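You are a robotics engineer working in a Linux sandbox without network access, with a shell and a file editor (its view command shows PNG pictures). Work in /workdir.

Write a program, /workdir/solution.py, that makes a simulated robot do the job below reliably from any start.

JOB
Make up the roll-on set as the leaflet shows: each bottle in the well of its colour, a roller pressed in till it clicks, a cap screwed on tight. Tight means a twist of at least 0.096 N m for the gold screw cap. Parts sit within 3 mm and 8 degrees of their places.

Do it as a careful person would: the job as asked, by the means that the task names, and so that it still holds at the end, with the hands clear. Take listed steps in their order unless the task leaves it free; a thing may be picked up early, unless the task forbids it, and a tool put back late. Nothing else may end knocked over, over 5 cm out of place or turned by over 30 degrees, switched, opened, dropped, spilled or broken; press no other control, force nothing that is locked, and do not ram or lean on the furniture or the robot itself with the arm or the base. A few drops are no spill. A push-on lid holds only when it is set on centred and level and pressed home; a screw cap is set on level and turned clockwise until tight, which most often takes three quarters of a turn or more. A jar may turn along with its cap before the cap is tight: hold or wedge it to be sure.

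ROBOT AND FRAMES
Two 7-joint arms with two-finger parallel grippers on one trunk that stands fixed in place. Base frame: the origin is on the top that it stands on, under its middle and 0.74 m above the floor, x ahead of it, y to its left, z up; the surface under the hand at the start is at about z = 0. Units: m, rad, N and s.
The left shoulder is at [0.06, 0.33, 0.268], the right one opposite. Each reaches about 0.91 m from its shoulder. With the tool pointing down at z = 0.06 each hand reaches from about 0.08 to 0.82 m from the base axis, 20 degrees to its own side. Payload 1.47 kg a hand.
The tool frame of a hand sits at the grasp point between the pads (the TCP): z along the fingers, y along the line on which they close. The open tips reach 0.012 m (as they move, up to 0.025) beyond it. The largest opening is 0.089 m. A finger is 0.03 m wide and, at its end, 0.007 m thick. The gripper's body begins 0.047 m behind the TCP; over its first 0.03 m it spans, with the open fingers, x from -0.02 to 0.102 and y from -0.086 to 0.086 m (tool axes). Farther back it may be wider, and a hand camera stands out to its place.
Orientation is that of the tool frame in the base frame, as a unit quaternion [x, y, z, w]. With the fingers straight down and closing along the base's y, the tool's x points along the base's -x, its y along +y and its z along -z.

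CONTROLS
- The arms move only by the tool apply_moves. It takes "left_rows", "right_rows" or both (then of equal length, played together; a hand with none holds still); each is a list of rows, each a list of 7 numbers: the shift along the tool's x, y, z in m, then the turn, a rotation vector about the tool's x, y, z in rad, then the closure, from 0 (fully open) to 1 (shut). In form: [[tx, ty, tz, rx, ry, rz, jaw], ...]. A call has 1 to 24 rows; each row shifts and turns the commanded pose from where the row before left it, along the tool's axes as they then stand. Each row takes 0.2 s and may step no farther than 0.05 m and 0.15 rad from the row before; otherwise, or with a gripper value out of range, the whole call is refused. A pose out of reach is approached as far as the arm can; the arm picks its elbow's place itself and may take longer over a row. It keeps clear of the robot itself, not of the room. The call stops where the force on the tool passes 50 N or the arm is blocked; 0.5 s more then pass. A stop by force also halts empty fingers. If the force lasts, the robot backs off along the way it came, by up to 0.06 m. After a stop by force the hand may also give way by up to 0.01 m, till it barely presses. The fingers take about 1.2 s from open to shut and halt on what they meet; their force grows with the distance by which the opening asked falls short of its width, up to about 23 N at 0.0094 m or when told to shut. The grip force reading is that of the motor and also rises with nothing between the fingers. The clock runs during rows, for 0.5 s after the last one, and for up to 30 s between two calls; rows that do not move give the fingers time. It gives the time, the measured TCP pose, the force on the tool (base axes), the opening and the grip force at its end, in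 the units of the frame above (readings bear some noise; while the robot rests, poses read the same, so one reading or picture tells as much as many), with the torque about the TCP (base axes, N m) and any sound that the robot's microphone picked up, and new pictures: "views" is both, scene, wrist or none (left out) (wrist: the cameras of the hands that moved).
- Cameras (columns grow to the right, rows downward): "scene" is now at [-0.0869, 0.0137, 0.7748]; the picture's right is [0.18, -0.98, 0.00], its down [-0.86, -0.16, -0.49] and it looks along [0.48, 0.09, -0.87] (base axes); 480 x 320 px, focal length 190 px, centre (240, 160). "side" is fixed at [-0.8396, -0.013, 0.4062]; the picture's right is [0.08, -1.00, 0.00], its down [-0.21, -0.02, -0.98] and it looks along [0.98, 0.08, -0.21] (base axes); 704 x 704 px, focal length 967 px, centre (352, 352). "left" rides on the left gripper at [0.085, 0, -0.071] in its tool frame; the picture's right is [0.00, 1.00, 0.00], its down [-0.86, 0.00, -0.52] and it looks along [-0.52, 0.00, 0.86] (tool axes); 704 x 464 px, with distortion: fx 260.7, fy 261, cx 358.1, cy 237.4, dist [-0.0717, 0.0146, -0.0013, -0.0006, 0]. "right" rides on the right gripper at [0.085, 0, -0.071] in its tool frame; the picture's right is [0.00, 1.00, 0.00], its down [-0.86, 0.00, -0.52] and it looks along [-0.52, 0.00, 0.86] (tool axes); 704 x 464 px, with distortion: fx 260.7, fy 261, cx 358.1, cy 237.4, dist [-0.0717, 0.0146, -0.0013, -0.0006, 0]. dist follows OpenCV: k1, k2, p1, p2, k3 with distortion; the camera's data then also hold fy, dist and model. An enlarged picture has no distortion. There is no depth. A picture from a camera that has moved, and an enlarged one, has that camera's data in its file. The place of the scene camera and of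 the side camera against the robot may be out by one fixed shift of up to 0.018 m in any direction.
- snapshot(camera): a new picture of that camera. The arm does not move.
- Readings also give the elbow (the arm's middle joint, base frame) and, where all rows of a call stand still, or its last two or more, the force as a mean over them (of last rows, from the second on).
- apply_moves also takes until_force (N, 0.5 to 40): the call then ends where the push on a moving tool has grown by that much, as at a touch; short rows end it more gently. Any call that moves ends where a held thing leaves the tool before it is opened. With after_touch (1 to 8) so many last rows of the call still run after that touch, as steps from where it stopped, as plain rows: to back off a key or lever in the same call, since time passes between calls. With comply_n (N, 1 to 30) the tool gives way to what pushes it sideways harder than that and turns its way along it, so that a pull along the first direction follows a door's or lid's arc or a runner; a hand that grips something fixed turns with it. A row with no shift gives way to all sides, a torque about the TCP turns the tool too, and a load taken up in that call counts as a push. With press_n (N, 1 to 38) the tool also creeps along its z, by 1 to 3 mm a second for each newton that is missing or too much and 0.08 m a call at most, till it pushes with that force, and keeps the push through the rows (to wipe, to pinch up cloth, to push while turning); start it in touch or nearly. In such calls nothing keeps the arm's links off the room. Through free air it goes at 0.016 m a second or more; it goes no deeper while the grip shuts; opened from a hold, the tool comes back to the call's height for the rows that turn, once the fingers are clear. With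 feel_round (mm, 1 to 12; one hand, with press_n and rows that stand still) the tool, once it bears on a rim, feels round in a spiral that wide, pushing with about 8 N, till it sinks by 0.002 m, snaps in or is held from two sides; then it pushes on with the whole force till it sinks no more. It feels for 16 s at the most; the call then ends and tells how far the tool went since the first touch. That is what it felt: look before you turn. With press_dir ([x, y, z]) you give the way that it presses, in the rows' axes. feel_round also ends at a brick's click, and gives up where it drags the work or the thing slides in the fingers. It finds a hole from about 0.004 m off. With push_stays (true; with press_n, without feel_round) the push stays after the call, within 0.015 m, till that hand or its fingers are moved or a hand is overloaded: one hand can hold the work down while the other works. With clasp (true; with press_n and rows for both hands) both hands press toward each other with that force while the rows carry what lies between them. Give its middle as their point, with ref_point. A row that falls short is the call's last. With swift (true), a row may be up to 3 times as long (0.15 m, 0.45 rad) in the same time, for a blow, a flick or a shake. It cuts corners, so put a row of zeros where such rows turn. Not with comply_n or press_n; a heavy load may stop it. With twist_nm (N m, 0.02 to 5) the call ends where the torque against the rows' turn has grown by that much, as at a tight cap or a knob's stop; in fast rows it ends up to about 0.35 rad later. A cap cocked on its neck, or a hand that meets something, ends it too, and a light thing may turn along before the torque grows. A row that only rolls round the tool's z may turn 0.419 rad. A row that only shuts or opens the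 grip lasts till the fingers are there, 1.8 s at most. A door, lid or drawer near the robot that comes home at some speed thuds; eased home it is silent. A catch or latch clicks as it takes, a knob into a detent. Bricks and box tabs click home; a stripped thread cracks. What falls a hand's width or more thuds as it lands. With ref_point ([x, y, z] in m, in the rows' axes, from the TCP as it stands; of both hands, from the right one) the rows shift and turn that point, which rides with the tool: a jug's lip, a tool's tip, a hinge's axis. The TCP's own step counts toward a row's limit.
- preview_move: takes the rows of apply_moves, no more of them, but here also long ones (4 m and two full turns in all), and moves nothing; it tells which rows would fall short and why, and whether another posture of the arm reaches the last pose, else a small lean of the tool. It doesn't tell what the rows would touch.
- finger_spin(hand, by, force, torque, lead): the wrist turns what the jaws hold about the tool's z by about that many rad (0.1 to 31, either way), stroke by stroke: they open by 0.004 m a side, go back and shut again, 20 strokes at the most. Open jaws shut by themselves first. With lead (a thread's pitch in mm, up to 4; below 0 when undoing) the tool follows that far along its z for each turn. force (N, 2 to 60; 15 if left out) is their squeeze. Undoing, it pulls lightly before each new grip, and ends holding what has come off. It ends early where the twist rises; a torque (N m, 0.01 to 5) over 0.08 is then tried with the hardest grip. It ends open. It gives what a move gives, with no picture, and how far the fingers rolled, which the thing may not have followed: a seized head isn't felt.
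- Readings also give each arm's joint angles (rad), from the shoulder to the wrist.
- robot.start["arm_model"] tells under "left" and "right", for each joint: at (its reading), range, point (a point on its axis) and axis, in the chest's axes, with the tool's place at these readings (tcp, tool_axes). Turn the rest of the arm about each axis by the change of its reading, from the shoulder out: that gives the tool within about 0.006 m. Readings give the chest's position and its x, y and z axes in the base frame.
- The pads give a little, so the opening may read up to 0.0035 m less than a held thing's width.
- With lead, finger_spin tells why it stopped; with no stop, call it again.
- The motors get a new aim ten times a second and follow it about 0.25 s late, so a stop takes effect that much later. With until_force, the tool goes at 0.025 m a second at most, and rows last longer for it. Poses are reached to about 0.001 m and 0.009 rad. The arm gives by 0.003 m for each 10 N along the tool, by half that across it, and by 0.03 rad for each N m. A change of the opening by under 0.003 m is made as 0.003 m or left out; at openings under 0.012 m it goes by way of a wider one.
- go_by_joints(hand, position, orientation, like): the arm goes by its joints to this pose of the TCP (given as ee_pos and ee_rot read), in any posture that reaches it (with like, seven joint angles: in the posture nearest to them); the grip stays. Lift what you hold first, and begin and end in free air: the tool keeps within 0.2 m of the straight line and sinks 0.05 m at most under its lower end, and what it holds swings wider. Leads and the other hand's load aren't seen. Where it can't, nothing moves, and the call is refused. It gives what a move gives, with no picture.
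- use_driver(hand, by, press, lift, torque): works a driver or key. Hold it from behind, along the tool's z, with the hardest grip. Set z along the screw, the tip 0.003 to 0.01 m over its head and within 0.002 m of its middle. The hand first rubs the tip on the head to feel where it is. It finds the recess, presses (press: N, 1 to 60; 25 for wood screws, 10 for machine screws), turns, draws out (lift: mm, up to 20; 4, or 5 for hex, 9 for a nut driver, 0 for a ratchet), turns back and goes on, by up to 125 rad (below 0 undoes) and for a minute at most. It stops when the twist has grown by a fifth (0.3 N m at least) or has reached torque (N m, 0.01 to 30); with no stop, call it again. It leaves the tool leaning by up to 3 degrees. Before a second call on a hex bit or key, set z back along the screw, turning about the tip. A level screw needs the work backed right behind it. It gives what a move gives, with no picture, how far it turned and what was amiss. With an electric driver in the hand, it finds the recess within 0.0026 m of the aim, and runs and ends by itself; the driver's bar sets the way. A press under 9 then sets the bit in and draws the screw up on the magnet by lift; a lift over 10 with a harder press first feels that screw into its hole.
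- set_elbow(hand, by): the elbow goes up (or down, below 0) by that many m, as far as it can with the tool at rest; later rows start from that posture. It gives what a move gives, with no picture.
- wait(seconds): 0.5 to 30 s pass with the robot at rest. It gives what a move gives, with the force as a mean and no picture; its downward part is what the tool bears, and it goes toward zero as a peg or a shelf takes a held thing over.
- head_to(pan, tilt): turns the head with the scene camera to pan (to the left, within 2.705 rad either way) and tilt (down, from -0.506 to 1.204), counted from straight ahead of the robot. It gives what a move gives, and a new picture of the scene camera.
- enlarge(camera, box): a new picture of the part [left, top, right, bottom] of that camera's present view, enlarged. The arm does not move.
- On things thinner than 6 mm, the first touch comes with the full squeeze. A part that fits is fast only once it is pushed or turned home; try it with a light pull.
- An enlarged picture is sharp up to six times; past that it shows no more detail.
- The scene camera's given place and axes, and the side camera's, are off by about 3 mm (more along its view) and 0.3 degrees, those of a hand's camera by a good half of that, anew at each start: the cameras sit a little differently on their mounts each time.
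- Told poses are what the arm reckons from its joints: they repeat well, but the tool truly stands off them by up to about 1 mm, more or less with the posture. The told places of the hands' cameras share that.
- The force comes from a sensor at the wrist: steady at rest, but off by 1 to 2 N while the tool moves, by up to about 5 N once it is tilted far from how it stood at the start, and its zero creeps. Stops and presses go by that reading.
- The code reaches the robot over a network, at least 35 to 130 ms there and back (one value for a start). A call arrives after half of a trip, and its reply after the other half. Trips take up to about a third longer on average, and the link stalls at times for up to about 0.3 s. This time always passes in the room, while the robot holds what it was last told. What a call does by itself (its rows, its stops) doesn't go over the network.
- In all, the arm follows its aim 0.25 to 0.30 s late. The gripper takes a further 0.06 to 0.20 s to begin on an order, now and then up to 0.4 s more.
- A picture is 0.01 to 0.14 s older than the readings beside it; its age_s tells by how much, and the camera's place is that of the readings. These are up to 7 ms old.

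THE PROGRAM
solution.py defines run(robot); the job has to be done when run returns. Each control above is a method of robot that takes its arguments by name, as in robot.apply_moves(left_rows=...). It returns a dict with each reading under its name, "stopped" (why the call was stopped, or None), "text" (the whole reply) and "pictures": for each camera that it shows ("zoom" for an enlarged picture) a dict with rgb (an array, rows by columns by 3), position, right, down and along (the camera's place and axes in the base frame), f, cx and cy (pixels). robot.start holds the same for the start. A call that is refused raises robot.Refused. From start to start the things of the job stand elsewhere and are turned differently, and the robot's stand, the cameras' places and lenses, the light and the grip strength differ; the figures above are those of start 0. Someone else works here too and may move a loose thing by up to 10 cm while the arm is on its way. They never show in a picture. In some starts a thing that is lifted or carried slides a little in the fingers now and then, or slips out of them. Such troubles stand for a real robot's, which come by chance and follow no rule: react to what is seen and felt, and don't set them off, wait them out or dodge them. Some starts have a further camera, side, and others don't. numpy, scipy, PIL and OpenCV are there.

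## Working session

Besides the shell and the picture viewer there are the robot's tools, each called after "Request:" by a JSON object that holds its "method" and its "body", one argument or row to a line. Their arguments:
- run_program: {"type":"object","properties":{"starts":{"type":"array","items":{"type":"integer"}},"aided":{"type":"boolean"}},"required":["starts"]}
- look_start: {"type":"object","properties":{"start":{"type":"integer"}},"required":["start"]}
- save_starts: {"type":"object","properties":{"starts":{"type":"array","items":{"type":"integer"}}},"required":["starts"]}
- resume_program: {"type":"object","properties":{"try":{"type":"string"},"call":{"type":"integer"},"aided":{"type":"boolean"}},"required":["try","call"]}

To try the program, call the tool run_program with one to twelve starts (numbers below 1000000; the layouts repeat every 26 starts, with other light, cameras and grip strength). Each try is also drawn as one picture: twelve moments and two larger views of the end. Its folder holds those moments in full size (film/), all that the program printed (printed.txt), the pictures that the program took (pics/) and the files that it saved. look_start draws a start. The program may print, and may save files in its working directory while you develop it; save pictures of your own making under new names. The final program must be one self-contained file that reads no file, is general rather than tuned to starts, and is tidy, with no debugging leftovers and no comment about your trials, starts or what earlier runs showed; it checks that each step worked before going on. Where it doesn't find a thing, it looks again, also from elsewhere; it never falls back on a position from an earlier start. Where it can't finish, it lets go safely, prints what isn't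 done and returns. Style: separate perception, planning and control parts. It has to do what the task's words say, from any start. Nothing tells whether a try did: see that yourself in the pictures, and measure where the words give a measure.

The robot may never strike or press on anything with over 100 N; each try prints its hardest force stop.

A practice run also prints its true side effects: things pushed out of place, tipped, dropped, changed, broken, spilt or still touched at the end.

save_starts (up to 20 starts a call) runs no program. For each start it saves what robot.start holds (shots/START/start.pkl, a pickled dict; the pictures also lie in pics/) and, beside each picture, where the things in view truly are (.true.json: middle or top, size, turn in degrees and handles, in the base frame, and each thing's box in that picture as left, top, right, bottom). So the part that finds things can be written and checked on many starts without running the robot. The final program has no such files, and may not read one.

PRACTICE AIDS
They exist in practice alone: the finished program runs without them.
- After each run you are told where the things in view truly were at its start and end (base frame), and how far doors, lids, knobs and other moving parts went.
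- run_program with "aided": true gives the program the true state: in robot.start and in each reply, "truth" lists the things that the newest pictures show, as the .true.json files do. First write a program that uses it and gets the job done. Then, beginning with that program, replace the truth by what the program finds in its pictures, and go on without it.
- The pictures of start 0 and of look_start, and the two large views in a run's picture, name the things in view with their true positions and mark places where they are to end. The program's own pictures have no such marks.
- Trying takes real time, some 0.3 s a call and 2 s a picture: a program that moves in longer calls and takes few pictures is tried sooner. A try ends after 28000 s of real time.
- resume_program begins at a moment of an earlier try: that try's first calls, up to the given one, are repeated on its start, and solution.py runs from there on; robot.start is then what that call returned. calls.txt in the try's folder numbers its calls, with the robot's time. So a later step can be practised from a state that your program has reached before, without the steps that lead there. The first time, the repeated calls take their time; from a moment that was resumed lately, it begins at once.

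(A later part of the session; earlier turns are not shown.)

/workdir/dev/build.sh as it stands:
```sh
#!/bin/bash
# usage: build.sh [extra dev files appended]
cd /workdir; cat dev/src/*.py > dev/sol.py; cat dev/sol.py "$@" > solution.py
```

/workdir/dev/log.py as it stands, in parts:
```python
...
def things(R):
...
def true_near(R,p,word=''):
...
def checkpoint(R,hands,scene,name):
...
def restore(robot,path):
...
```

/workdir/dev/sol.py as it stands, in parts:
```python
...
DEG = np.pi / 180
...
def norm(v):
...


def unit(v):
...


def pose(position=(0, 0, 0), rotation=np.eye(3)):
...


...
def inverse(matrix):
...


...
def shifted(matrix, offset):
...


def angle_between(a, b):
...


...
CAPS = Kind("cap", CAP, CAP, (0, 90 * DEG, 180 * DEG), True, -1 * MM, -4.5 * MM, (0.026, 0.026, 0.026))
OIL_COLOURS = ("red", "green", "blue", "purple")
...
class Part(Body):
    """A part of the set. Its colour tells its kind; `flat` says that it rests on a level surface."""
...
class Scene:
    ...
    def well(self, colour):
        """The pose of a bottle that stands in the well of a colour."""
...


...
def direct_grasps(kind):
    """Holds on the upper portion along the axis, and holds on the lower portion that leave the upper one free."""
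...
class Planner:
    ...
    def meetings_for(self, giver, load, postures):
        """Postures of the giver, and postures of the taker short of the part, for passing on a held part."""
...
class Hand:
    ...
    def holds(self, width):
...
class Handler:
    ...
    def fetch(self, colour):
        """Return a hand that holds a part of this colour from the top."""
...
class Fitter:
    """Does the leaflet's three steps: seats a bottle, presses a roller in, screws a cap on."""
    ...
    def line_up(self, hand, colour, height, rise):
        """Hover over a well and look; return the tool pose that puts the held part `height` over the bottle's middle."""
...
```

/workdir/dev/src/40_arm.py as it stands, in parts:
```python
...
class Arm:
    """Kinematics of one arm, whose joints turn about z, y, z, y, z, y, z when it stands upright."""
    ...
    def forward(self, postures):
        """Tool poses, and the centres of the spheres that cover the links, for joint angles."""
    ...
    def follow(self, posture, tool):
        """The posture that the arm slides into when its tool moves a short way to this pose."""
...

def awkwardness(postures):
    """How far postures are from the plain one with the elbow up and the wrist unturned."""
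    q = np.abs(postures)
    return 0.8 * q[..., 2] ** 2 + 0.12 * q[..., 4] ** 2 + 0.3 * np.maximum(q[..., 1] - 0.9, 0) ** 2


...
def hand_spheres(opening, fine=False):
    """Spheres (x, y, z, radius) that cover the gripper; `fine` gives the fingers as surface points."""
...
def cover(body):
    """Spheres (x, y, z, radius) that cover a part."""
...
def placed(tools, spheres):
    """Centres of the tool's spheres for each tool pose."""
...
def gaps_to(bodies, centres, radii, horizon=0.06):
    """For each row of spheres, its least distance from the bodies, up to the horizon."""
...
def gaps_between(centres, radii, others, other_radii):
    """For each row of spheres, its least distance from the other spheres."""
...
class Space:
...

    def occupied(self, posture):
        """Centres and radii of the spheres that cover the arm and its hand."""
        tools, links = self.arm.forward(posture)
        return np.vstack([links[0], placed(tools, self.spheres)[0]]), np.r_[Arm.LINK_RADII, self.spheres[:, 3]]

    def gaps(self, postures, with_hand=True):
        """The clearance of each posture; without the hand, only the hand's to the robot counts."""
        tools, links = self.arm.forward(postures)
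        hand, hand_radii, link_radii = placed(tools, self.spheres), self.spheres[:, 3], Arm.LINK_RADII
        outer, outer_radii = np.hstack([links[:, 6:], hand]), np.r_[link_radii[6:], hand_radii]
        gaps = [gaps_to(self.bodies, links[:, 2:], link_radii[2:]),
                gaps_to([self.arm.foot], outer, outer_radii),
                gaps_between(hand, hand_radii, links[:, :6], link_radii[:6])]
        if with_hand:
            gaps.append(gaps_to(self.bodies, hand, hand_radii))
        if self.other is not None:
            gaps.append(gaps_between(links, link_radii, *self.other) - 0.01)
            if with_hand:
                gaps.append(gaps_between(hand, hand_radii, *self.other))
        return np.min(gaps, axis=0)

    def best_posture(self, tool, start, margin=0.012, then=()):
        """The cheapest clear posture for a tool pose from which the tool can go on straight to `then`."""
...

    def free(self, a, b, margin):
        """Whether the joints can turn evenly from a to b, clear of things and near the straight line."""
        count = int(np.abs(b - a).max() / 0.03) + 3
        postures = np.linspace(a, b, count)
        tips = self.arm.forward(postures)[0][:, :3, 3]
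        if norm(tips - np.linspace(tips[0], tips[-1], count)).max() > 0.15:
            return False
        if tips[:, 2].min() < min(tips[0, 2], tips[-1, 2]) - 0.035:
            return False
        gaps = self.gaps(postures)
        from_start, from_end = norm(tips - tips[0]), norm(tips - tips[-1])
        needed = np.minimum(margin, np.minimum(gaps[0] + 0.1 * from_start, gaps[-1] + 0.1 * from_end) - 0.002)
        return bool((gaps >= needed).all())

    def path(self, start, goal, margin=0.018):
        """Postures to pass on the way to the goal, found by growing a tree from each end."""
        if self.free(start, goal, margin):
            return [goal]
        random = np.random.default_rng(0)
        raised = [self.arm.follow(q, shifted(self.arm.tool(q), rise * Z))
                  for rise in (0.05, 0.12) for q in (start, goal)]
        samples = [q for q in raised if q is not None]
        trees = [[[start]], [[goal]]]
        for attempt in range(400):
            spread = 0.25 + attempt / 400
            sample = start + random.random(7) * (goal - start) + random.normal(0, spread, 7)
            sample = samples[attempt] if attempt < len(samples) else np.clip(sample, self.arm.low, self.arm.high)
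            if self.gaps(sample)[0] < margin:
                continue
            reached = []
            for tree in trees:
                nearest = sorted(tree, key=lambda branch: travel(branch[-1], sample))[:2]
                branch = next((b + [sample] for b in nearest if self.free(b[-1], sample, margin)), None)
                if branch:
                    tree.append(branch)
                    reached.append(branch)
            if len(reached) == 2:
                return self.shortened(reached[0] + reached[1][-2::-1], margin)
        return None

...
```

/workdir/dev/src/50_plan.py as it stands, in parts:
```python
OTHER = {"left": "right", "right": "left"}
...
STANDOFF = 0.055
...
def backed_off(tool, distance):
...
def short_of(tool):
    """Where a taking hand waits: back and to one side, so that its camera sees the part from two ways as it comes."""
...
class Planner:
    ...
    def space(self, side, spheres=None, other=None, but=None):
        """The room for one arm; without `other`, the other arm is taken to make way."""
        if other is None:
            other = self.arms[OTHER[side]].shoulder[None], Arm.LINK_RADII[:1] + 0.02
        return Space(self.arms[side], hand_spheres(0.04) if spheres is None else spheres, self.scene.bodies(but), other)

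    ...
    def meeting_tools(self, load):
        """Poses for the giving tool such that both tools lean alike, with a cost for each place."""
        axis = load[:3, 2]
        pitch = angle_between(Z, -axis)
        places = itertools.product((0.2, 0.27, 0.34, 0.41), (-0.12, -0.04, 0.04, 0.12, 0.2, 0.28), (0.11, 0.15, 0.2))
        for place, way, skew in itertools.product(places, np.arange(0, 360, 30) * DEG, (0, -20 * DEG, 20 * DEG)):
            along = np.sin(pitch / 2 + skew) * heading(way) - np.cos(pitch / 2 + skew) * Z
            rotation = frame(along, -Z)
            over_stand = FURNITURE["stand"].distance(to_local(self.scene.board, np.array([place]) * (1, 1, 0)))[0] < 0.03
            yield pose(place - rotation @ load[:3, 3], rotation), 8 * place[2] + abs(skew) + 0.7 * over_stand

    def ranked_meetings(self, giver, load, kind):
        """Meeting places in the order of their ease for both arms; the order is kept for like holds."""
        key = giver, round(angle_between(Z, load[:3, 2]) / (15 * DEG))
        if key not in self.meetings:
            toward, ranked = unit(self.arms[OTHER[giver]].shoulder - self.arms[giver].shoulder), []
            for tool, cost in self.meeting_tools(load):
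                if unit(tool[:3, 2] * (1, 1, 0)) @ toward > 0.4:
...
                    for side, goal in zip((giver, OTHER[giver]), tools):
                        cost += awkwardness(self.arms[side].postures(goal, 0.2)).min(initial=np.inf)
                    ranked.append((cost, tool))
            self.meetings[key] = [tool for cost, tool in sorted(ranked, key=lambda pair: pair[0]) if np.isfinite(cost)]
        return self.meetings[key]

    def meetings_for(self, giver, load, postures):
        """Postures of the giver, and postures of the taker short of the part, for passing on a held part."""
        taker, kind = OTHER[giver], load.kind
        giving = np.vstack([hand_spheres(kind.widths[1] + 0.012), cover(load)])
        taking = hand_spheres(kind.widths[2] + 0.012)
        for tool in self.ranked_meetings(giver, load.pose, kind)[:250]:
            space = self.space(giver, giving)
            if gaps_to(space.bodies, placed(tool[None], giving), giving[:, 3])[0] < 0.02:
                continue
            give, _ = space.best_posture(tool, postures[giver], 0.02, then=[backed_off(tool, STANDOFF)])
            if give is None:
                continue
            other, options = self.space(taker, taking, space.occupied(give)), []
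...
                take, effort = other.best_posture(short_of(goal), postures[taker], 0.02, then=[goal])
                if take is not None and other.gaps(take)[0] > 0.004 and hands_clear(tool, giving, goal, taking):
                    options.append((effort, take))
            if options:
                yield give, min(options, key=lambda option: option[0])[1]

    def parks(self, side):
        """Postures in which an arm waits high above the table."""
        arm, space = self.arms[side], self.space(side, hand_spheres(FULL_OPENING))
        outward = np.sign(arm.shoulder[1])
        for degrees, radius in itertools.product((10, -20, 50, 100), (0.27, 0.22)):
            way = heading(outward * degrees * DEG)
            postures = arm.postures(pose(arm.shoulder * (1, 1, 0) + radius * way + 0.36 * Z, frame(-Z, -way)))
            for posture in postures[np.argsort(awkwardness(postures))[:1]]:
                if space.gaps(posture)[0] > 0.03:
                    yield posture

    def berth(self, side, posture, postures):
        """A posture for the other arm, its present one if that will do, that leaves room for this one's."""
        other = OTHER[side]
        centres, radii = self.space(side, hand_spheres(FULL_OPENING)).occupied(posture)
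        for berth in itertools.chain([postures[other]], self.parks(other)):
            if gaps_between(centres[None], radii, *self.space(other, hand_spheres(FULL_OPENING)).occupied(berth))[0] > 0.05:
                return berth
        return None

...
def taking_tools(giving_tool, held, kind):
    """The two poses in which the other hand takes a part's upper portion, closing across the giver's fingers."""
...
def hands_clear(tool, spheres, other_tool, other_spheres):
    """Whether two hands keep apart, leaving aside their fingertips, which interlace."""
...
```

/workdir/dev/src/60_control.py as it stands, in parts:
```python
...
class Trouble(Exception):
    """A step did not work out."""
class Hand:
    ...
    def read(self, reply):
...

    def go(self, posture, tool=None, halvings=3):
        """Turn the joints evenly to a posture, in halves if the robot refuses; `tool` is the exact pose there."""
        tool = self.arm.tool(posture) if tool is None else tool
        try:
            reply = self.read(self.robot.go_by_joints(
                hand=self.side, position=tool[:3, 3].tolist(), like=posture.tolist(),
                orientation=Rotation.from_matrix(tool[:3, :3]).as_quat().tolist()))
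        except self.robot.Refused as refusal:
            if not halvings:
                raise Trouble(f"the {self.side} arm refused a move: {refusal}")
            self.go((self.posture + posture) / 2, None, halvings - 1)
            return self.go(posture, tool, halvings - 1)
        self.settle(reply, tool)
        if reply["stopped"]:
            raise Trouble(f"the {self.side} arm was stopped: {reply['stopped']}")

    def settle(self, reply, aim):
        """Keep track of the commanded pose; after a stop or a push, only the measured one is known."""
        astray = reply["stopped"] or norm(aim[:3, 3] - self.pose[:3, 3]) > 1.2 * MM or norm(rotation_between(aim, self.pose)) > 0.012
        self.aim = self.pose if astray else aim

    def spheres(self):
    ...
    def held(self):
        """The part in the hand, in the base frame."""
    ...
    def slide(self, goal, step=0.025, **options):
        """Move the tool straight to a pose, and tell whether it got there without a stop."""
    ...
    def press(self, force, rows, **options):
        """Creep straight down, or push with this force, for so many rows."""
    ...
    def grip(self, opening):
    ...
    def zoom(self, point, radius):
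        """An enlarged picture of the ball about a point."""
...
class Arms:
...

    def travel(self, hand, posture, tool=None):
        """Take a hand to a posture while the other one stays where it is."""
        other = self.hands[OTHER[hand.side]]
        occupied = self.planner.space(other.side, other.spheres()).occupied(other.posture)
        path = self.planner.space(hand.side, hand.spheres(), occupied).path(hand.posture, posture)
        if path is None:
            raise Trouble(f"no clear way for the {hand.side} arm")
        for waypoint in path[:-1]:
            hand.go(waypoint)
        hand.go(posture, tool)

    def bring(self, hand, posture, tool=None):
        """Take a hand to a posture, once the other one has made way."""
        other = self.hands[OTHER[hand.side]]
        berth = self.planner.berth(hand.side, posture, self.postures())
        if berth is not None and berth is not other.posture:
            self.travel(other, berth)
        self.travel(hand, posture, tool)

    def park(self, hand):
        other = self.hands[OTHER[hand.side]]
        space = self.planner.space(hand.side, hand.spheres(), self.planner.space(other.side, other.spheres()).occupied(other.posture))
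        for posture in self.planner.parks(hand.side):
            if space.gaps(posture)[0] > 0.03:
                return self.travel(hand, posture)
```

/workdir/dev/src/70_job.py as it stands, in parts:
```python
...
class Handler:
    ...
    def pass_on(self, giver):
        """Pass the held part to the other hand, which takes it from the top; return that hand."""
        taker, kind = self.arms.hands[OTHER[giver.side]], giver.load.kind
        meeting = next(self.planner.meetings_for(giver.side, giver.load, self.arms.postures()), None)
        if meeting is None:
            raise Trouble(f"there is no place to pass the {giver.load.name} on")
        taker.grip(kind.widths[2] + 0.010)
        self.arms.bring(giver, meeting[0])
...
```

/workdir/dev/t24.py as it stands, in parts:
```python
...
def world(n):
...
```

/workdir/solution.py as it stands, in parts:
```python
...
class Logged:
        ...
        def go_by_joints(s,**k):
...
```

```bash
cd /workdir; python3 - <<'E'
p='dev/src/40_arm.py'; s=open(p).read()
s=s.replace('''    def occupied(self, posture):
        """Centres and radii of the spheres that cover the arm and its hand."""
        tools, links = self.arm.forward(posture)
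        return np.vstack([links[0], placed(tools, self.spheres)[0]]), np.r_[Arm.LINK_RADII, self.spheres[:, 3]]
''','''    def occupied(self, posture, wide=0.0):
        """Centres and radii of the spheres that cover the arm and its hand, with a `wide` berth round the links."""
        tools, links = self.arm.forward(posture)
        return np.vstack([links[0], placed(tools, self.spheres)[0]]), np.r_[Arm.LINK_RADII + wide, self.spheres[:, 3]]
''')
s=s.replace("gaps.append(gaps_between(links, link_radii, *self.other) - 0.01)","gaps.append(gaps_between(links, link_radii, *self.other))")
s=s.replace('''def awkwardness(''','''ARM_BERTH = 0.03


def awkwardness(''')
open(p,'w').write(s)
p='dev/src/50_plan.py'; s=open(p).read()
s=s.replace("Arm.LINK_RADII[:1] + 0.02","Arm.LINK_RADII[:1] + ARM_BERTH")
s=s.replace("space.occupied(give)), []","space.occupied(give, ARM_BERTH)), []")
s=s.replace("(0.11, 0.15, 0.2))","(0.11, 0.15, 0.2, 0.27, 0.34))")
old=s[s.index("                if take is not None and other.gaps(take)"):s.index("            if options:\n                yield give")]
new='''                if take is None or other.gaps(take)[0] < 0.004 or not hands_clear(tool, giving, goal, taking):
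                    continue
                beside_taker = self.space(giver, giving, other.occupied(take, ARM_BERTH))
                if beside_taker.gaps(self.arms[giver].follow(give, backed_off(tool, STANDOFF)))[0] > 0.015:
                    options.append((effort, take))
'''
s=s.replace(old,new)
s=s.replace("[0] > 0.05:\n                return berth","[0] > 0.03 + ARM_BERTH:\n                return berth")
open(p,'w').write(s)
p='dev/src/60_control.py'; s=open(p).read()
old=s[s.index("    def travel(self, hand"):s.index("    def bring(")]
new='''    def room(self, hand, wide=ARM_BERTH):
        other = self.hands[OTHER[hand.side]]
        return self.planner.space(hand.side, hand.spheres(), self.planner.space(other.side, other.spheres()).occupied(other.posture, wide))

    def travel(self, hand, posture, tool=None):
        """Take a hand to a posture while the other one stays where it is; after a refusal, by a wider way."""
        for attempt in range(3):
            path = self.room(hand).path(hand.posture, posture, 0.018 + 0.015 * attempt, seed=attempt)
            if path and all(hand.go(waypoint) for waypoint in path[:-1]) and hand.go(posture, tool):
                return
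        raise Trouble(f"there is no clear way for the {hand.side} arm")

'''
s=s.replace(old,new)
old=s[s.index("    def park(self, hand"):]
new='''    def park(self, hand):
        for posture in self.planner.parks(hand.side):
            if self.room(hand).gaps(posture)[0] > 0.02:
                return self.travel(hand, posture)


'''
s=s.replace(old,new)
old=s[s.index('    def go(self'):s.index('    def settle')]
new='''    def go(self, posture, tool=None, halvings=2):
        """Turn the joints evenly to a posture, in halves if need be; tell whether the robot agreed to."""
        tool = self.arm.tool(posture) if tool is None else tool
        try:
            reply = self.read(self.robot.go_by_joints(
                hand=self.side, position=tool[:3, 3].tolist(), like=posture.tolist(),
                orientation=Rotation.from_matrix(tool[:3, :3]).as_quat().tolist()))
        except self.robot.Refused:
            return halvings and self.go((self.posture + posture) / 2, None, halvings - 1) and self.go(posture, tool, halvings - 1)
        self.settle(reply, tool)
        if reply["stopped"]:
            raise Trouble(f"the {self.side} arm was stopped: {reply['stopped']}")
        return True

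'''
s=s.replace(old,new)
open(p,'w').write(s)
p='dev/src/40_arm.py'; s=open(p).read()
s=s.replace("def path(self, start, goal, margin=0.018):","def path(self, start, goal, margin, seed=0):").replace("np.random.default_rng(0)","np.random.default_rng(seed)")
open(p,'w').write(s)
E
cat > dev/e7.py <<'E'
def run(robot):
    R,hands,scene,P,arms,S,H=restore(robot,'020_start0/ckpt_entered'); F=Fitter(arms,P,scene,H); R.n=229
    h=hands['right']; h.aim=h.pose
    rel=lambda: ((h.pose[:3,3]-goal[:3,3])@A*(1e3,1e3,-1e3)).round(1)
    h.slide(shifted(h.pose,0.004*Z)); h.load=None; h.grip(0.03); h.slide(shifted(h.aim,0.06*Z))
    scene.stacks['green'].append(Part('pale',scene.well('green')@pose(0.036*Z)))
    t0=time.time(); h=H.fetch('gold'); checkpoint(R,hands,scene,'cap'); print(h.side,h.opening,true_near(R,h.held().centre,'cap'),time.time()-t0)
    goal=F.line_up(h,'green',0.040,0.06); print(goal); print(true_near(R,h.held().centre,'cap')); A=goal[:3,:3]
    np.save('goal.npy',goal)
    checkpoint(R,hands,scene,'hover')
    h.slide(shifted(goal,0.03*Z)); print(rel())
    h.slide(shifted(goal,-0.005*Z),step=0.002,until_force=2); print(rel(),h.force@A)
    h.press(4,12,comply_n=1); print(rel(),h.force@A)
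    checkpoint(R,hands,scene,'on')
    h.zoom(h.held().centre,0.04); print([t for t in things(R) if 'cap' in t['name']])
E
dev/build.sh dev/log.py dev/e7.py; cd dev; export OMP_NUM_THREADS=1 OPENBLAS_NUM_THREADS=1; time python3 t24.py 0 1
```

```text
 0 parks [8, 4]  rP1.9 rF0.6 lF0.6 rP1.7 lP1.8 lP2.0 lS5.9 rS6.6 lP1.6 lP1.6 rP1.7 rP1.7 t7.0
   meet right [0.26 0.18 0.11] [ 2.   0.4 -0.9  2.5 -0.3 -0.4 -2.6] [-0.5 -0.2  0.3  2.5  0.6  1.4  2.1]
   meet right [0.26 0.18 0.11] [ 2.   0.4 -0.9  2.5 -0.3 -0.4 -2.6] [-0.5 -0.2  0.3  2.5  0.7  1.5  2.1]
   meet left [0.28 0.22 0.11] [ 0.  -0.2 -0.1  2.7  0.6  1.2  0.5] [ 1.1  0.1  0.3  2.6  0.7 -0.4 -2.1]
   meet left [0.28 0.22 0.11] [ 0.  -0.2 -0.1  2.7  0.6  1.2  0.5] [ 1.1  0.1  0.3  2.6  0.7 -0.4 -2.1]
   shift pale at [0.394 0.31  0.007] tilt 83 pitch 75 lean 8 width 18 open 30 cost 5.9 x-1
   shift pale at [ 0.168 -0.157  0.009] tilt 100 pitch 100 lean 15 width 24 open 36 cost 6.6 x-0
   meet left [0.28 0.22 0.11] [-0.3 -0.2  0.2  2.7  0.7  1.2  0.5] [ 1.2  0.1  0.2  2.6  0.7 -0.3 -2.1]
   meet left [0.28 0.22 0.11] [-0.3 -0.2  0.2  2.7  0.7  1.2  0.5] [ 1.2  0.1  0.2  2.6  0.7 -0.3 -2.1]
   meet right [0.31 0.27 0.15] [ 1.3  0.6  0.1  2.  -2.2  1.3 -0.5] [-0.3  1.   0.1  1.4  0.4  2.3  2. ]
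   meet right [0.26 0.18 0.11] [ 2.   0.4 -0.9  2.5 -0.3 -0.4 -2.6] [-0.5 -0.2  0.3  2.5  0.7  1.5  2.1]
 1 parks [8, 4]  rF0.6 rF0.6 lF0.6 lF0.6 lP1.7 rS4.9 rS5.7 lS6.6 lP1.5 lP1.8 rP3.2 rS5.7 t12.6
   meet left [0.28 0.22 0.11] [ 0.  -0.2 -0.1  2.7  0.6  1.2  0.5] [ 1.1  0.1  0.3  2.6  0.7 -0.4 -2.1]
   shift pale at [ 0.112 -0.215  0.009] tilt 101 pitch 75 lean 26 width 18 open 30 cost 5.7 x+1
   shift pale at [0.448 0.258 0.018] tilt 100 pitch 95 lean 6 width 24 open 36 cost 6.6 x+0
   meet left [0.28 0.22 0.11] [-0.3 -0.2  0.2  2.7  0.7  1.2  0.5] [ 1.2  0.1  0.2  2.6  0.7 -0.3 -2.1]
   meet left [0.28 0.22 0.11] [-0.3 -0.2  0.2  2.7  0.7  1.2  0.5] [ 1.2  0.1  0.2  2.6  0.7 -0.3 -2.1]
   pass gold at [ 0.105 -0.075  0.022] tilt 90 pitch 90 lean 15 width 26 open 38 cost 3.2 x-1
   meet right [0.26 0.18 0.11] [ 0.9  0.3  0.2  2.2 -2.3  0.1 -0.8] [-0.4 -0.2  0.3  2.5  0.6  1.4  2.1]
   shift gold at [ 0.166 -0.034  0.022] tilt 90 pitch 90 lean 15 width 26 open 38 cost 5.7 x-1
real	0m41.345s
user	1m7.700s
sys	0m1.924s
```

Request:
{"method": "resume_program", "body": {
  "try": "021_start0",
  "call": 229,
  "aided": true
}}

```text
start 0: the program crashed; ended at 346 s after 24 calls; force stops 0; side effects: oils cap is still touched; picture: runs/023_start0/film.png
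truly, at the start (base frame, m): purple roll-on bottle middle [0.515, 0.125, 0.014], turned -111.0 degrees; blue roll-on bottle middle [0.506, 0.377, 0.042], turned -155.0 degrees; green roll-on bottle middle [0.197, -0.107, 0.042], turned 68.0 degrees; red roll-on bottle middle [0.392, 0.03, 0.014], turned 139.0 degrees; roller ball insert middle [0.55, 0.215, 0.008], turned 30.0 degrees; roller ball insert middle [0.393, 0.312, 0.009], turned -177.0 degrees; roller ball insert middle [0.317, -0.034, 0.009], turned -140.0 degrees; roller ball insert middle [0.168, -0.159, 0.008], turned -6.0 degrees; gold screw cap middle [0.587, 0.378, 0.022], turned 45.0 degrees; gold screw cap middle [0.603, 0.307, 0.022], turned -43.0 degrees; gold screw cap middle [0.139, 0.074, 0.016], turned 107.0 degrees; gold screw cap middle [0.114, -0.066, 0.022], turned -118.0 degrees; roll-on set leaflet middle [0.556, -0.018, 0.133], turned -134.0 degrees; marble oil stand middle [0.339, 0.134, 0.024], turned -135.0 degrees; roll-on board middle [0.339, 0.134, 0.011], turned -135.0 degrees
truly, at the end (base frame, m): purple roll-on bottle middle [0.408, 0.202, 0.052], turned 135.0 degrees; blue roll-on bottle middle [0.363, 0.157, 0.052], turned 135.0 degrees; green roll-on bottle middle [0.317, 0.112, 0.052], turned 135.0 degrees; red roll-on bottle middle [0.271, 0.066, 0.052], turned 45.0 degrees; roller ball insert middle [0.55, 0.215, 0.008], turned 30.0 degrees; roller ball insert middle [0.393, 0.312, 0.009], turned -152.0 degrees; roller ball insert middle [0.317, 0.112, 0.088], turned 149.0 degrees; roller ball insert middle [0.168, -0.159, 0.008], turned -6.0 degrees; gold screw cap middle [0.587, 0.378, 0.022], turned 45.0 degrees; gold screw cap middle [0.603, 0.307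, 0.022], turned -43.0 degrees; gold screw cap middle [0.339, 0.28, 0.15], turned -61.0 degrees; gold screw cap middle [0.114, -0.066, 0.022], turned -118.0 degrees; marble oil stand middle [0.34, 0.134, 0.024], turned -135.0 degrees; roll-on board middle [0.339, 0.134, 0.011], turned -135.0 degrees; roll-on set leaflet middle [0.556, -0.018, 0.133], turned -134.0 degrees
  refused go_by_joints it found no way there; nothing moved
   held [0.84] [ 0.1314 -3.3168 -4.5443]
   held [0.72 0.97] [ 0.691  -2.0525 -2.2209]
Traceback (most recent call last):
  File "solution.py", line 1724, in run
    t0=time.time(); h=H.fetch('gold'); checkpoint(R,hands,scene,'cap'); print(h.side,h.opening,true_near(R,h.held().centre,'cap'),time.time()-t0)
                      ~~~~~~~^^^^^^^^
  File "solution.py", line 1516, in fetch
    return self.pass_on(hand)
           ~~~~~~~~~~~~^^^^^^
  File "solution.py", line 1584, in pass_on
    self.arms.park(giver)
    ~~~~~~~~~~~~~~^^^^^^^
  File "solution.py", line 1403, in park
    return self.travel(hand, posture)
           ~~~~~~~~~~~^^^^^^^^^^^^^^^
  File "solution.py", line 1390, in travel
    raise Trouble(f"there is no clear way for the {hand.side} arm")
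<run_path>.Trouble: there is no clear way for the right arm
```

```bash
cd /workdir/dev; cat > t26.py <<'E'
from t24 import *
n=int(sys.argv[1]); sc,P=world(n); parks={s:list(P.parks(s)) for s in OTHER}; post={s:parks[s][0] for s in OTHER}
for c in OIL_COLOURS: sc.stacks[c].append(Part(c,sc.well(c)))
sc.loose=[]
g=direct_grasps(CAPS)[1]
i=[k for k in range(8) if abs(angle_between(g.tools[k][:3,2],-Z)/DEG-180)<1][0]
load=Part('gold',inverse(g.tools[i]))
for side in OTHER:
    t0=time.time()
    for k,(give,take) in zip(range(14),P.meetings_for(side,load,post)):
        a,b=P.space(side),P.space(OTHER[side]); T=P.arms[side].tool(give)
        A,B=a.occupied(give),b.occupied(take)
        print(side,T[:3,3].round(2),T[:3,2].round(1),give.round(1),take.round(1),'gaps %.0f %.0f'%(a.gaps(give)[0]*1e3,b.gaps(take)[0]*1e3),'links %.0f'%(1e3*min(gaps_between(A[0][None],A[1],B[0][:8],B[1][:8])[0],gaps_between(B[0][None],B[1],A[0][:8],A[1][:8])[0])),'awk %.1f %.1f t %.1f'%(awkwardness(give),awkwardness(take),time.time()-t0))
E
export OMP_NUM_THREADS=1 OPENBLAS_NUM_THREADS=1; python3 t26.py 0
```

```text
left [0.35 0.31 0.15] [-0.5 -0.9 -0. ] [-0.5  0.6 -0.   2.   0.6  2.   0.3] [ 1.6  0.4 -0.3  2.4 -2.8  1.2 -1.5] gaps 39 41 links 129 awk 0.1 1.1 t 6.1
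left [0.2  0.31 0.15] [-0. -1.  0.] [-1.   0.2 -0.1  2.7  0.5  1.8  0.1] [ 1.1  0.3  0.1  2.6  2.8  1.3 -1.5] gaps 24 46 links 76 awk 0.0 0.9 t 6.1
left [0.27 0.31 0.15] [-0. -1. -0.] [-0.9  0.3  0.   2.6  0.7  1.8  0.2] [ 0.9  0.4  0.1  2.5  2.6  1.3 -1.4] gaps 42 16 links 125 awk 0.1 0.8 t 6.2
left [0.37 0.29 0.15] [-0.9 -0.5 -0. ] [-0.3  0.8  0.2  1.7  0.4  2.2  0.3] [ 1.5  0.6  0.   2.  -2.1  1.3 -2. ] gaps 25 23 links 55 awk 0.0 0.5 t 6.2
left [0.27 0.23 0.15] [-0. -1. -0.] [-0.9  0.2  0.3  2.8  0.9  1.6  0.2] [ 0.9  0.2 -0.   2.7  2.4  1.4 -1.4] gaps 42 9 links 173 awk 0.2 0.7 t 6.2
left [0.34 0.31 0.15] [ 0. -1. -0.] [-0.7  0.4  0.   2.4  0.9  1.8  0.3] [ 0.8  0.4  0.1  2.3  2.4  1.3 -1.3] gaps 42 7 links 182 awk 0.1 0.7 t 6.3
left [0.35 0.31 0.2 ] [-0.5 -0.9  0. ] [-0.6  0.5  0.2  2.1  0.6  2.   0.4] [ 1.   0.7  0.1  2.3  0.1 -1.5 -1.7] gaps 43 33 links 107 awk 0.1 0.0 t 6.6
left [0.28 0.31 0.2 ] [-0.5 -0.9  0. ] [-0.6  0.3  0.1  2.3  0.6  2.   0.3] [ 1.4  0.2  0.1  2.5 -2.7  1.1 -1.8] gaps 55 40 links 73 awk 0.0 0.9 t 6.6
left [0.37 0.29 0.2 ] [-0.9 -0.5 -0. ] [-0.4  0.7  0.2  1.7  0.4  2.3  0.4] [ 1.4  0.4  0.1  2.2 -2.1  1.3  1.1] gaps 40 8 links 38 awk 0.0 0.5 t 6.8
left [0.34 0.31 0.2 ] [-0. -1. -0.] [-0.9  0.2  0.2  2.5  0.9  1.8  0.4] [ 0.8  0.3  0.1  2.4  2.4  1.2 -1.3] gaps 60 51 links 170 awk 0.1 0.7 t 6.8
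left [ 0.42 -0.01  0.15] [-0.5 -0.9 -0. ] [-0.1  0.7  0.4  1.9  1.2  1.5  0.6] [ 0.4  0.  -0.3  3.   2.2  1.5 -1.5] gaps 28 20 links 273 awk 0.3 0.7 t 7.0
left [0.28 0.23 0.2 ] [-0.5 -0.9 -0. ] [-0.5  0.2  0.1  2.4  0.7  1.9  0.3] [-0.1  0.   1.6  2.7 -2.7  1.2 -1.7] gaps 60 26 links 124 awk 0.1 2.9 t 7.1
left [0.42 0.07 0.15] [-0.5 -0.9 -0. ] [-0.2  0.7  0.3  2.   1.1  1.7  0.5] [ 0.8  0.1 -0.2  3.   2.7  1.5 -1.5] gaps 35 14 links 273 awk 0.2 0.9 t 7.2
left [ 0.3  -0.03  0.15] [-0.9 -0.5 -0. ] [0.2 0.7 0.2 1.9 1.  1.8 0.5] [ 0.6  0.1  1.4  3.  -1.6  1.7 -1.7] gaps 38 32 links 272 awk 0.2 2.0 t 7.3
right [0.31 0.27 0.15] [ 0.9  0.5 -0. ] [ 1.3  0.6  0.1  2.  -2.2  1.3 -0.5] [-0.3  1.   0.1  1.4  0.4  2.3  2. ] gaps 42 50 links 78 awk 0.6 0.0 t 6.5
right [0.2  0.25 0.15] [-0.  1. -0.] [1.1 0.4 0.1 2.4 2.7 1.2 0.1] [-1.3  0.3  0.1  2.6  0.4  1.8 -1.5] gaps 37 38 links 67 awk 0.9 0.0 t 6.7
right [0.38 0.03 0.15] [ 0.9  0.5 -0. ] [ 1.2  0.2 -0.1  2.7 -2.6  1.4 -0.1] [-0.1  1.1  0.3  1.2  0.7  2.1 -0.8] gaps 35 10 links 254 awk 0.8 0.1 t 7.1
right [ 0.24 -0.05  0.15] [0.9 0.5 0. ] [ 0.8 -0.   0.9  3.1 -1.9  1.5 -0.1] [0.2 0.8 0.2 1.7 0.9 1.9 2.2] gaps 32 20 links 275 awk 1.1 0.1 t 7.3
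right [0.31 0.27 0.2 ] [ 0.9  0.5 -0. ] [ 1.5  0.5 -0.   2.  -2.1  1.2 -0.5] [-0.3  0.9  0.1  1.4  0.5  2.4  2. ] gaps 29 42 links 59 awk 0.5 0.0 t 7.3
right [0.26 0.25 0.2 ] [0.5 0.9 0. ] [ 1.3  0.3  0.1  2.3 -2.8  1.1 -0.2] [-0.7  0.5  0.2  2.1  0.6  2.1  1.9] gaps 32 43 links 62 awk 0.9 0.1 t 7.7
right [0.4  0.01 0.15] [ 0.5  0.9 -0. ] [0.4 0.2 0.2 2.8 2.6 1.4 0.1] [-0.2  0.8  0.3  1.8  1.   1.7  2.2] gaps 32 44 links 275 awk 0.9 0.2 t 7.7
```

```bash
cd /workdir; python3 - <<'E'
p='dev/src/40_arm.py'; s=open(p).read()
old=s[s.index("    def free(self, a, b, margin)"):]
new='''    def advance(self, a, b, margin):
        """The farthest posture on the even way from a to b that is reached clear of things, or None.

        Both a and b count as clear; where one of them has less room than the margin, the way may too.
        """
        postures = np.linspace(a, b, int(np.abs(b - a).max() / 0.03) + 3)
        tips, gaps = self.arm.forward(postures)[0][:, :3, 3], self.gaps(postures)
        leaving, arriving = (np.minimum(gaps[end] + 0.1 * norm(tips - tips[end]), margin) for end in (0, -1))
        if (gaps >= np.minimum(leaving, arriving) - 0.002).all():
            return b
        good = np.flatnonzero(np.cumprod(gaps >= leaving - 0.002) * (gaps >= leaving))
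        return postures[good[-2]] if len(good) > 4 else None

    def grow(self, tree, target, margin):
        """Add to a tree of ways the one that comes nearest to a posture, and return it."""
        way = tree[np.argmin(travel(np.array([way[-1] for way in tree]), target))]
        end = self.advance(way[-1], target, margin)
        if end is not None:
            tree.append(way + [end])
            return tree[-1]
        return None

    def path(self, start, goal, margin, seed=0):
        """Postures to pass on the way to the goal, found by growing a tree from each end; or None."""
        random, trees = np.random.default_rng(seed), ([[start]], [[goal]])
        raised = (self.arm.follow(q, shifted(self.arm.tool(q), rise * Z)) for rise in (0.05, 0.12) for q in (start, goal))
        drawn = (np.clip(start + random.random(7) * (goal - start) + random.normal(0, 0.25 + i / 500, 7), self.arm.low, self.arm.high)
                 for i in range(500))
        for i, target in enumerate(itertools.chain([goal], raised, drawn)):
            if i and (target is None or self.gaps(target)[0] < margin):
                continue
            first = (i + 1) % 2 if i else 0
            way = self.grow(trees[first], target, margin)
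            other = way and self.grow(trees[1 - first], way[-1], margin)
            if other and other[-1] is way[-1]:
                return self.smoothed((way + other[-2::-1])[::1 - 2 * first], margin)
        return None

    def smoothed(self, postures, margin):
        kept, i = [], 0
        while i < len(postures) - 1:
            j = next(j for j in range(len(postures) - 1, i, -1)
                     if j == i + 1 or self.advance(postures[i], postures[j], margin) is postures[j])
            kept += self.legs(postures[i], postures[j])
            i = j
        return kept

    def legs(self, a, b):
        """The even way from a to b, cut so that the tool keeps near the straight line in each leg."""
        tips = self.arm.forward(np.linspace(a, b, 13))[0][:, :3, 3]
        bulge, sag = norm(tips - np.linspace(tips[0], tips[-1], 13)).max(), tips[[0, -1], 2].min() - tips[:, 2].min()
        return [b] if bulge < 0.15 and sag < 0.035 else self.legs(a, (a + b) / 2) + self.legs((a + b) / 2, b)


'''
s=s.replace(old,new); open(p,'w').write(s)

p='dev/src/50_plan.py'; s=open(p).read()
old=s[s.index("    def ranked_meetings"):s.index("    def parks(")]
new='''    def ranked_meetings(self, giver, load, kind):
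        """Meeting places with their costs, in the order of their ease for both arms; it is kept for like holds."""
        key = giver, round(angle_between(Z, load[:3, 2]) / (15 * DEG))
        if key not in self.meetings:
            toward, ranked = unit(self.arms[OTHER[giver]].shoulder - self.arms[giver].shoulder), []
            for tool, cost in self.meeting_tools(load):
                if unit(tool[:3, 2] * (1, 1, 0)) @ toward > 0.4:
                    tools = tool, taking_tools(tool, tool @ load, kind)[0]
                    for side, goal in zip((giver, OTHER[giver]), tools):
                        cost += awkwardness(self.arms[side].postures(goal, 0.2)).min(initial=np.inf)
                    ranked.append((cost, tool))
            self.meetings[key] = sorted((pair for pair in ranked if np.isfinite(pair[0])), key=lambda pair: pair[0])
        return self.meetings[key]

    def meetings_for(self, giver, load, postures):
        """Costs, postures of the giver, and postures of the taker short of the part, for passing on a held part."""
        taker, kind = OTHER[giver], load.kind
        giving = np.vstack([hand_spheres(kind.widths[1] + 0.012), cover(load)])
        taking, space = hand_spheres(kind.widths[2] + 0.012), self.space(giver, giving)
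        for cost, tool in self.ranked_meetings(giver, load.pose, kind)[:300]:
            if gaps_to(space.bodies, placed(tool[None], giving), giving[:, 3])[0] < 0.02:
                continue
            give, effort = space.best_posture(tool, postures[giver], 0.02, then=[backed_off(tool, STANDOFF)])
            if give is None:
                continue
            other = self.space(taker, taking, space.occupied(give, ARM_BERTH))
            retreat = self.arms[giver].follow(give, backed_off(tool, STANDOFF))
            for goal in taking_tools(tool, tool @ load.pose, kind):
                take, other_effort = other.best_posture(short_of(goal), postures[taker], 0.02, then=[goal])
                if take is None or not hands_clear(tool, giving, goal, taking):
                    continue
                gaps = other.gaps(take)[0], self.space(giver, giving, other.occupied(take, ARM_BERTH)).gaps(retreat)[0]
                if min(gaps) > 0.008:
                    yield cost + 0.3 * (effort + other_effort) + 30 * np.maximum(0.045 - np.array(gaps), 0).sum(), give, take

    def meetings_by_ease(self, giver, load, postures):
        found = itertools.islice(self.meetings_for(giver, load, postures), 16)
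        return [meeting[1:] for meeting in sorted(found, key=lambda meeting: meeting[0])]

'''
s=s.replace(old,new); open(p,'w').write(s)
p='dev/src/70_job.py'; s=open(p).read()
s=s.replace('''        meeting = next(self.planner.meetings_for(giver.side, giver.load, self.arms.postures()), None)
        if meeting is None:
            raise Trouble(f"there is no place to pass the {giver.load.name} on")
''','''        meetings = self.planner.meetings_by_ease(giver.side, giver.load, self.arms.postures())
        if not meetings:
            raise Trouble(f"there is no place to pass the {giver.load.name} on")
        meeting = meetings[0]
''')
open(p,'w').write(s)
E
dev/build.sh dev/log.py dev/e7.py; cd dev; cat > t26.py <<'E'
from t24 import *
def one(n):
  sc,P=world(n); parks={s:list(P.parks(s)) for s in OTHER}; post={s:parks[s][0] for s in OTHER}; out=[]
  for c in OIL_COLOURS: sc.stacks[c].append(Part(c,sc.well(c)))
  sc.loose=[]
  g=direct_grasps(CAPS)[1]
  for pitch in (90,180):
    i=[k for k in range(8) if abs(angle_between(g.tools[k][:3,2],-Z)/DEG-pitch)<1][0]
    load=Part('gold',inverse(g.tools[i]))
    for side in OTHER:
        t0=time.time(); M=P.meetings_by_ease(side,load,post); t1=time.time()
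        if not M: out.append('%d %s %d NONE'%(n,side,pitch)); continue
        give,take=M[0]; o=OTHER[side]; T=P.arms[side].tool(give)
        back=P.arms[side].follow(give,backed_off(T,STANDOFF)); at=P.arms[o].follow(take,P.arms[o].tool(take)@pose((0.025,0,STANDOFF)))
        p1=P.space(side,None,P.space(o).occupied(post[o],ARM_BERTH)).path(post[side],give,0.018)
        p2=P.space(o,None,P.space(side).occupied(give,ARM_BERTH)).path(post[o],take,0.018)
        p3=P.space(side,None,P.space(o).occupied(at,ARM_BERTH)).path(back,post[side],0.018)
        out.append(' '.join(map(str,(n,side,pitch,len(M),T[:3,3].round(2),T[:3,2].round(1),give.round(1),take.round(1),[p and len(p) for p in (p1,p2,p3)],'t %.1f %.1f'%(t1-t0,time.time()-t1)))))
  return out
if __name__=='__main__':
    for out in multiprocessing.Pool(2).imap(one,[int(a) for a in sys.argv[1:]] or range(26)): print('\n'.join(out))
E
export OMP_NUM_THREADS=1 OPENBLAS_NUM_THREADS=1; time python3 t26.py 0 1 2 3 4 5 6 7
```

```text
0 left 90 16 [0.28 0.22 0.11] [-0.4 -0.6 -0.7] [-0.3 -0.2  0.2  2.7  0.7  1.2  0.5] [ 1.5  0.1 -0.1  2.6  0.7 -0.3 -2. ] [1, 1, 1] t 6.3 0.1
0 right 90 16 [0.26 0.18 0.11] [ 0.4  0.6 -0.7] [ 2.   0.4 -0.8  2.5 -0.2 -0.5 -2.6] [-0.2 -0.2  0.   2.5  0.6  1.4  2.2] [4, 1, 2] t 6.3 0.3
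0 left 180 16 [0.2  0.31 0.15] [-0. -1.  0.] [-1.   0.2 -0.1  2.7  0.5  1.8  0.1] [ 1.1  0.3  0.1  2.6  2.8  1.3 -1.5] [1, 2, 1] t 8.5 0.1
0 right 180 16 [0.26 0.25 0.2 ] [0.5 0.9 0. ] [ 1.3  0.3  0.1  2.3 -2.8  1.1 -0.2] [-0.7  0.5  0.2  2.1  0.6  2.1  1.9] [2, 1, 3] t 9.5 0.4
1 left 90 16 [0.28 0.22 0.11] [-0.4 -0.6 -0.7] [-0.3 -0.2  0.2  2.7  0.7  1.2  0.5] [ 1.5  0.1 -0.1  2.6  0.7 -0.3 -2. ] [1, 3, 1] t 6.7 0.1
1 right 90 16 [0.26 0.26 0.11] [ 0.4  0.6 -0.7] [ 1.8  0.5 -0.5  2.2  0.1 -0.3 -2.9] [-0.6 -0.1  0.3  2.5  0.5  1.5  2. ] [3, 1, 2] t 7.3 0.3
1 left 180 16 [0.2  0.31 0.15] [-0. -1.  0.] [-1.   0.2 -0.   2.7  0.5  1.8  0.1] [ 1.1  0.3  0.1  2.6  2.8  1.3 -1.5] [1, 2, 1] t 8.3 0.1
1 right 180 16 [0.26 0.25 0.2 ] [0.5 0.9 0. ] [ 1.3  0.3  0.1  2.3 -2.8  1.1 -0.2] [-0.7  0.5  0.2  2.1  0.6  2.1  1.9] [2, 1, 3] t 9.9 0.4
2 left 90 16 [0.28 0.22 0.11] [-0.4 -0.6 -0.7] [-0.3 -0.2  0.2  2.7  0.7  1.2  0.5] [ 1.5  0.1 -0.1  2.6  0.7 -0.3 -2. ] [1, 1, 1] t 6.6 0.1
2 right 90 16 [0.26 0.26 0.11] [ 0.4  0.6 -0.7] [ 1.8  0.5 -0.5  2.2  0.1 -0.3 -2.9] [-0.6 -0.1  0.3  2.5  0.5  1.5  2. ] [3, 1, 2] t 8.7 0.1
2 left 180 16 [0.2  0.31 0.15] [-0. -1. -0.] [-1.   0.2 -0.1  2.7  0.5  1.8  0.1] [ 1.1  0.3  0.1  2.6  2.8  1.3 -1.5] [1, 2, 1] t 8.3 0.1
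2 right 180 16 [0.26 0.25 0.2 ] [ 0.5  0.9 -0. ] [ 1.3  0.3  0.1  2.3 -2.8  1.1 -0.2] [-0.7  0.5  0.2  2.1  0.6  2.1  1.9] [2, 1, 3] t 9.9 0.3
3 left 90 16 [0.28 0.22 0.11] [-0.4 -0.6 -0.7] [-0.3 -0.2  0.2  2.7  0.7  1.2  0.5] [ 1.5  0.1 -0.1  2.6  0.7 -0.3 -2. ] [1, 1, 1] t 7.4 0.1
3 right 90 16 [0.26 0.26 0.11] [ 0.4  0.6 -0.7] [ 1.8  0.5 -0.5  2.2  0.1 -0.3 -2.9] [-0.6 -0.1  0.3  2.5  0.5  1.5  2. ] [2, 1, 2] t 6.7 0.1
3 left 180 16 [0.2  0.31 0.15] [ 0. -1. -0.] [-1.   0.2 -0.1  2.7  0.5  1.8  0.1] [ 1.1  0.3  0.1  2.6  2.8  1.3 -1.5] [1, 2, 1] t 9.2 0.1
3 right 180 16 [0.26 0.25 0.2 ] [ 0.5  0.9 -0. ] [ 1.3  0.3  0.1  2.3 -2.8  1.1 -0.2] [-0.7  0.5  0.2  2.1  0.6  2.1  1.9] [2, 1, 3] t 10.9 0.5
4 left 90 16 [0.28 0.22 0.11] [-0.4 -0.6 -0.7] [-0.3 -0.2  0.2  2.7  0.7  1.2  0.5] [ 1.5  0.1 -0.1  2.6  0.7 -0.3 -2. ] [1, 1, 1] t 6.2 0.1
4 right 90 16 [0.26 0.26 0.11] [ 0.4  0.6 -0.7] [ 1.8  0.5 -0.5  2.2  0.1 -0.3 -2.9] [-0.6 -0.1  0.3  2.5  0.5  1.5  2. ] [3, 1, 2] t 6.0 0.2
4 left 180 16 [0.2  0.31 0.15] [-0. -1.  0.] [-1.   0.2 -0.1  2.7  0.5  1.8  0.1] [ 1.1  0.3  0.1  2.6  2.8  1.3 -1.5] [1, 2, 1] t 5.8 0.1
4 right 180 16 [0.26 0.25 0.2 ] [0.5 0.9 0. ] [ 1.3  0.3  0.1  2.3 -2.8  1.1 -0.2] [-0.7  0.5  0.2  2.1  0.6  2.1  1.9] [2, 1, 3] t 5.9 0.2
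5 left 90 16 [0.42 0.3  0.11] [-0.4 -0.6 -0.7] [-0.5  0.3  0.2  2.2  0.5  1.3  0.5] [ 0.9  0.4  0.1  2.1 -0.2 -0.2 -1.5] [1, 2, 1] t 8.7 0.1
5 right 90 16 [0.4  0.26 0.11] [ 0.4  0.6 -0.7] [ 1.1  0.6 -0.1  2.  -0.2 -0.2 -2.9] [-0.4  0.3  0.2  2.   0.5  1.5  2.2] [3, 1, 3] t 8.6 0.2
5 left 180 16 [0.2  0.31 0.15] [-0. -1.  0.] [-1.   0.2 -0.1  2.7  0.5  1.8  0.1] [ 1.1  0.3  0.1  2.6  2.8  1.3 -1.5] [1, 2, 1] t 8.9 0.1
5 right 180 16 [0.2  0.25 0.15] [ 0.  1. -0.] [1.1 0.4 0.1 2.4 2.7 1.2 0.1] [-1.3  0.3  0.1  2.6  0.4  1.8 -1.5] [2, 1, 2] t 9.9 0.1
6 left 90 16 [0.28 0.22 0.11] [-0.4 -0.6 -0.7] [-0.3 -0.2  0.2  2.7  0.7  1.2  0.5] [ 1.5  0.1 -0.1  2.6  0.7 -0.3 -2. ] [1, 1, 1] t 5.4 0.0
6 right 90 16 [0.26 0.26 0.11] [ 0.4  0.6 -0.7] [ 1.8  0.5 -0.5  2.2  0.1 -0.3 -2.9] [-0.6 -0.1  0.3  2.5  0.5  1.5  2. ] [3, 1, 3] t 6.2 0.1
6 left 180 16 [0.2  0.31 0.15] [-0. -1.  0.] [-1.   0.2 -0.1  2.7  0.5  1.8  0.1] [ 1.1  0.3  0.1  2.6  2.8  1.3 -1.5] [1, 2, 1] t 6.6 0.1
6 right 180 16 [0.26 0.25 0.2 ] [0.5 0.9 0. ] [ 1.3  0.3  0.1  2.3 -2.8  1.1 -0.2] [-0.7  0.5  0.2  2.1  0.6  2.1  1.9] [2, 1, 3] t 7.3 0.3
7 left 90 16 [0.28 0.22 0.11] [-0.4 -0.6 -0.7] [-0.3 -0.2  0.2  2.7  0.7  1.2  0.5] [ 1.5  0.1 -0.1  2.6  0.7 -0.3 -2. ] [1, 1, 1] t 8.1 0.1
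7 right 90 16 [0.26 0.18 0.11] [ 0.4  0.6 -0.7] [ 2.   0.4 -0.8  2.5 -0.2 -0.5 -2.6] [-0.2 -0.2  0.   2.5  0.6  1.4  2.2] [5, 1, 2] t 7.5 0.4
7 left 180 16 [0.2  0.31 0.15] [-0. -1.  0.] [-1.   0.2 -0.1  2.7  0.5  1.8  0.1] [ 1.1  0.3  0.1  2.6  2.8  1.3 -1.5] [1, 2, 1] t 6.2 0.1
7 right 180 16 [0.26 0.25 0.2 ] [ 0.5  0.9 -0. ] [ 1.3  0.3  0.1  2.3 -2.8  1.1 -0.2] [-0.7  0.5  0.1  2.1  0.6  2.1  1.9] [2, 1, 3] t 7.1 0.3
real	2m15.057s
user	4m7.008s
sys	0m1.414s
```

Request:
{"method": "resume_program", "body": {
  "try": "021_start0",
  "call": 229,
  "aided": true
}}

```text
start 0: the program crashed; ended at 355 s after 26 calls; force stops 0; side effects: oils cap is still touched; picture: runs/024_start0/film.png
truly, at the start (base frame, m): purple roll-on bottle middle [0.515, 0.125, 0.014], turned -111.0 degrees; blue roll-on bottle middle [0.506, 0.377, 0.042], turned -155.0 degrees; green roll-on bottle middle [0.197, -0.107, 0.042], turned 68.0 degrees; red roll-on bottle middle [0.392, 0.03, 0.014], turned 139.0 degrees; roller ball insert middle [0.55, 0.215, 0.008], turned 30.0 degrees; roller ball insert middle [0.393, 0.312, 0.009], turned -177.0 degrees; roller ball insert middle [0.317, -0.034, 0.009], turned -140.0 degrees; roller ball insert middle [0.168, -0.159, 0.008], turned -6.0 degrees; gold screw cap middle [0.587, 0.378, 0.022], turned 45.0 degrees; gold screw cap middle [0.603, 0.307, 0.022], turned -43.0 degrees; gold screw cap middle [0.139, 0.074, 0.016], turned 107.0 degrees; gold screw cap middle [0.114, -0.066, 0.022], turned -118.0 degrees; roll-on set leaflet middle [0.556, -0.018, 0.133], turned -134.0 degrees; marble oil stand middle [0.339, 0.134, 0.024], turned -135.0 degrees; roll-on board middle [0.339, 0.134, 0.011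], turned -135.0 degrees
truly, at the end (base frame, m): purple roll-on bottle middle [0.408, 0.202, 0.052], turned 135.0 degrees; blue roll-on bottle middle [0.363, 0.157, 0.052], turned 135.0 degrees; green roll-on bottle middle [0.317, 0.112, 0.052], turned 135.0 degrees; red roll-on bottle middle [0.271, 0.066, 0.052], turned 45.0 degrees; roller ball insert middle [0.55, 0.215, 0.008], turned 30.0 degrees; roller ball insert middle [0.393, 0.312, 0.009], turned -152.0 degrees; roller ball insert middle [0.317, 0.112, 0.088], turned 149.0 degrees; roller ball insert middle [0.168, -0.159, 0.008], turned -6.0 degrees; gold screw cap middle [0.587, 0.378, 0.022], turned 45.0 degrees; gold screw cap middle [0.603, 0.307, 0.022], turned -43.0 degrees; gold screw cap middle [0.269, 0.28, 0.199], turned -31.0 degrees; gold screw cap middle [0.114, -0.066, 0.022], turned -118.0 degrees; marble oil stand middle [0.34, 0.134, 0.024], turned -135.0 degrees; roll-on board middle [0.339, 0.134, 0.011], turned -135.0 degrees; roll-on set leaflet middle [0.556, -0.018, 0.133], turned -134.0 degrees
  refused go_by_joints it found no way there; nothing moved
   held [0.84] [ 0.5874 -2.7741 -4.4434]
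   held [0.82 0.91] [ 1.012  -2.1712 -2.6133]
  #254 go_by_joints: stopped (right hand): the arm was blocked (forearm on something outside); the commanded pose is now the measured one 
Traceback (most recent call last):
  File "solution.py", line 1732, in run
    t0=time.time(); h=H.fetch('gold'); checkpoint(R,hands,scene,'cap'); print(h.side,h.opening,true_near(R,h.held().centre,'cap'),time.time()-t0)
                      ~~~~~~~^^^^^^^^
  File "solution.py", line 1523, in fetch
    return self.pass_on(hand)
           ~~~~~~~~~~~~^^^^^^
  File "solution.py", line 1592, in pass_on
    self.arms.park(giver)
    ~~~~~~~~~~~~~~^^^^^^^
  File "solution.py", line 1410, in park
    return self.travel(hand, posture)
           ~~~~~~~~~~~^^^^^^^^^^^^^^^
  File "solution.py", line 1395, in travel
    if path and all(hand.go(waypoint) for waypoint in path[:-1]) and hand.go(posture, tool):
                ~~~^^^^^^^^^^^^^^^^^^^^^^^^^^^^^^^^^^^^^^^^^^^^^
  File "solution.py", line 1395, in <genexpr>
    if path and all(hand.go(waypoint) for waypoint in path[:-1]) and hand.go(posture, tool):
                    ~~~~~~~^^^^^^^^^^
  File "solution.py", line 1308, in go
    raise Trouble(f"the {self.side} arm was stopped: {reply['stopped']}")
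<run_path>.Trouble: the right arm was stopped: stopped (right hand): the arm was blocked (forearm on something outside); the commanded pose is now the measured one
```

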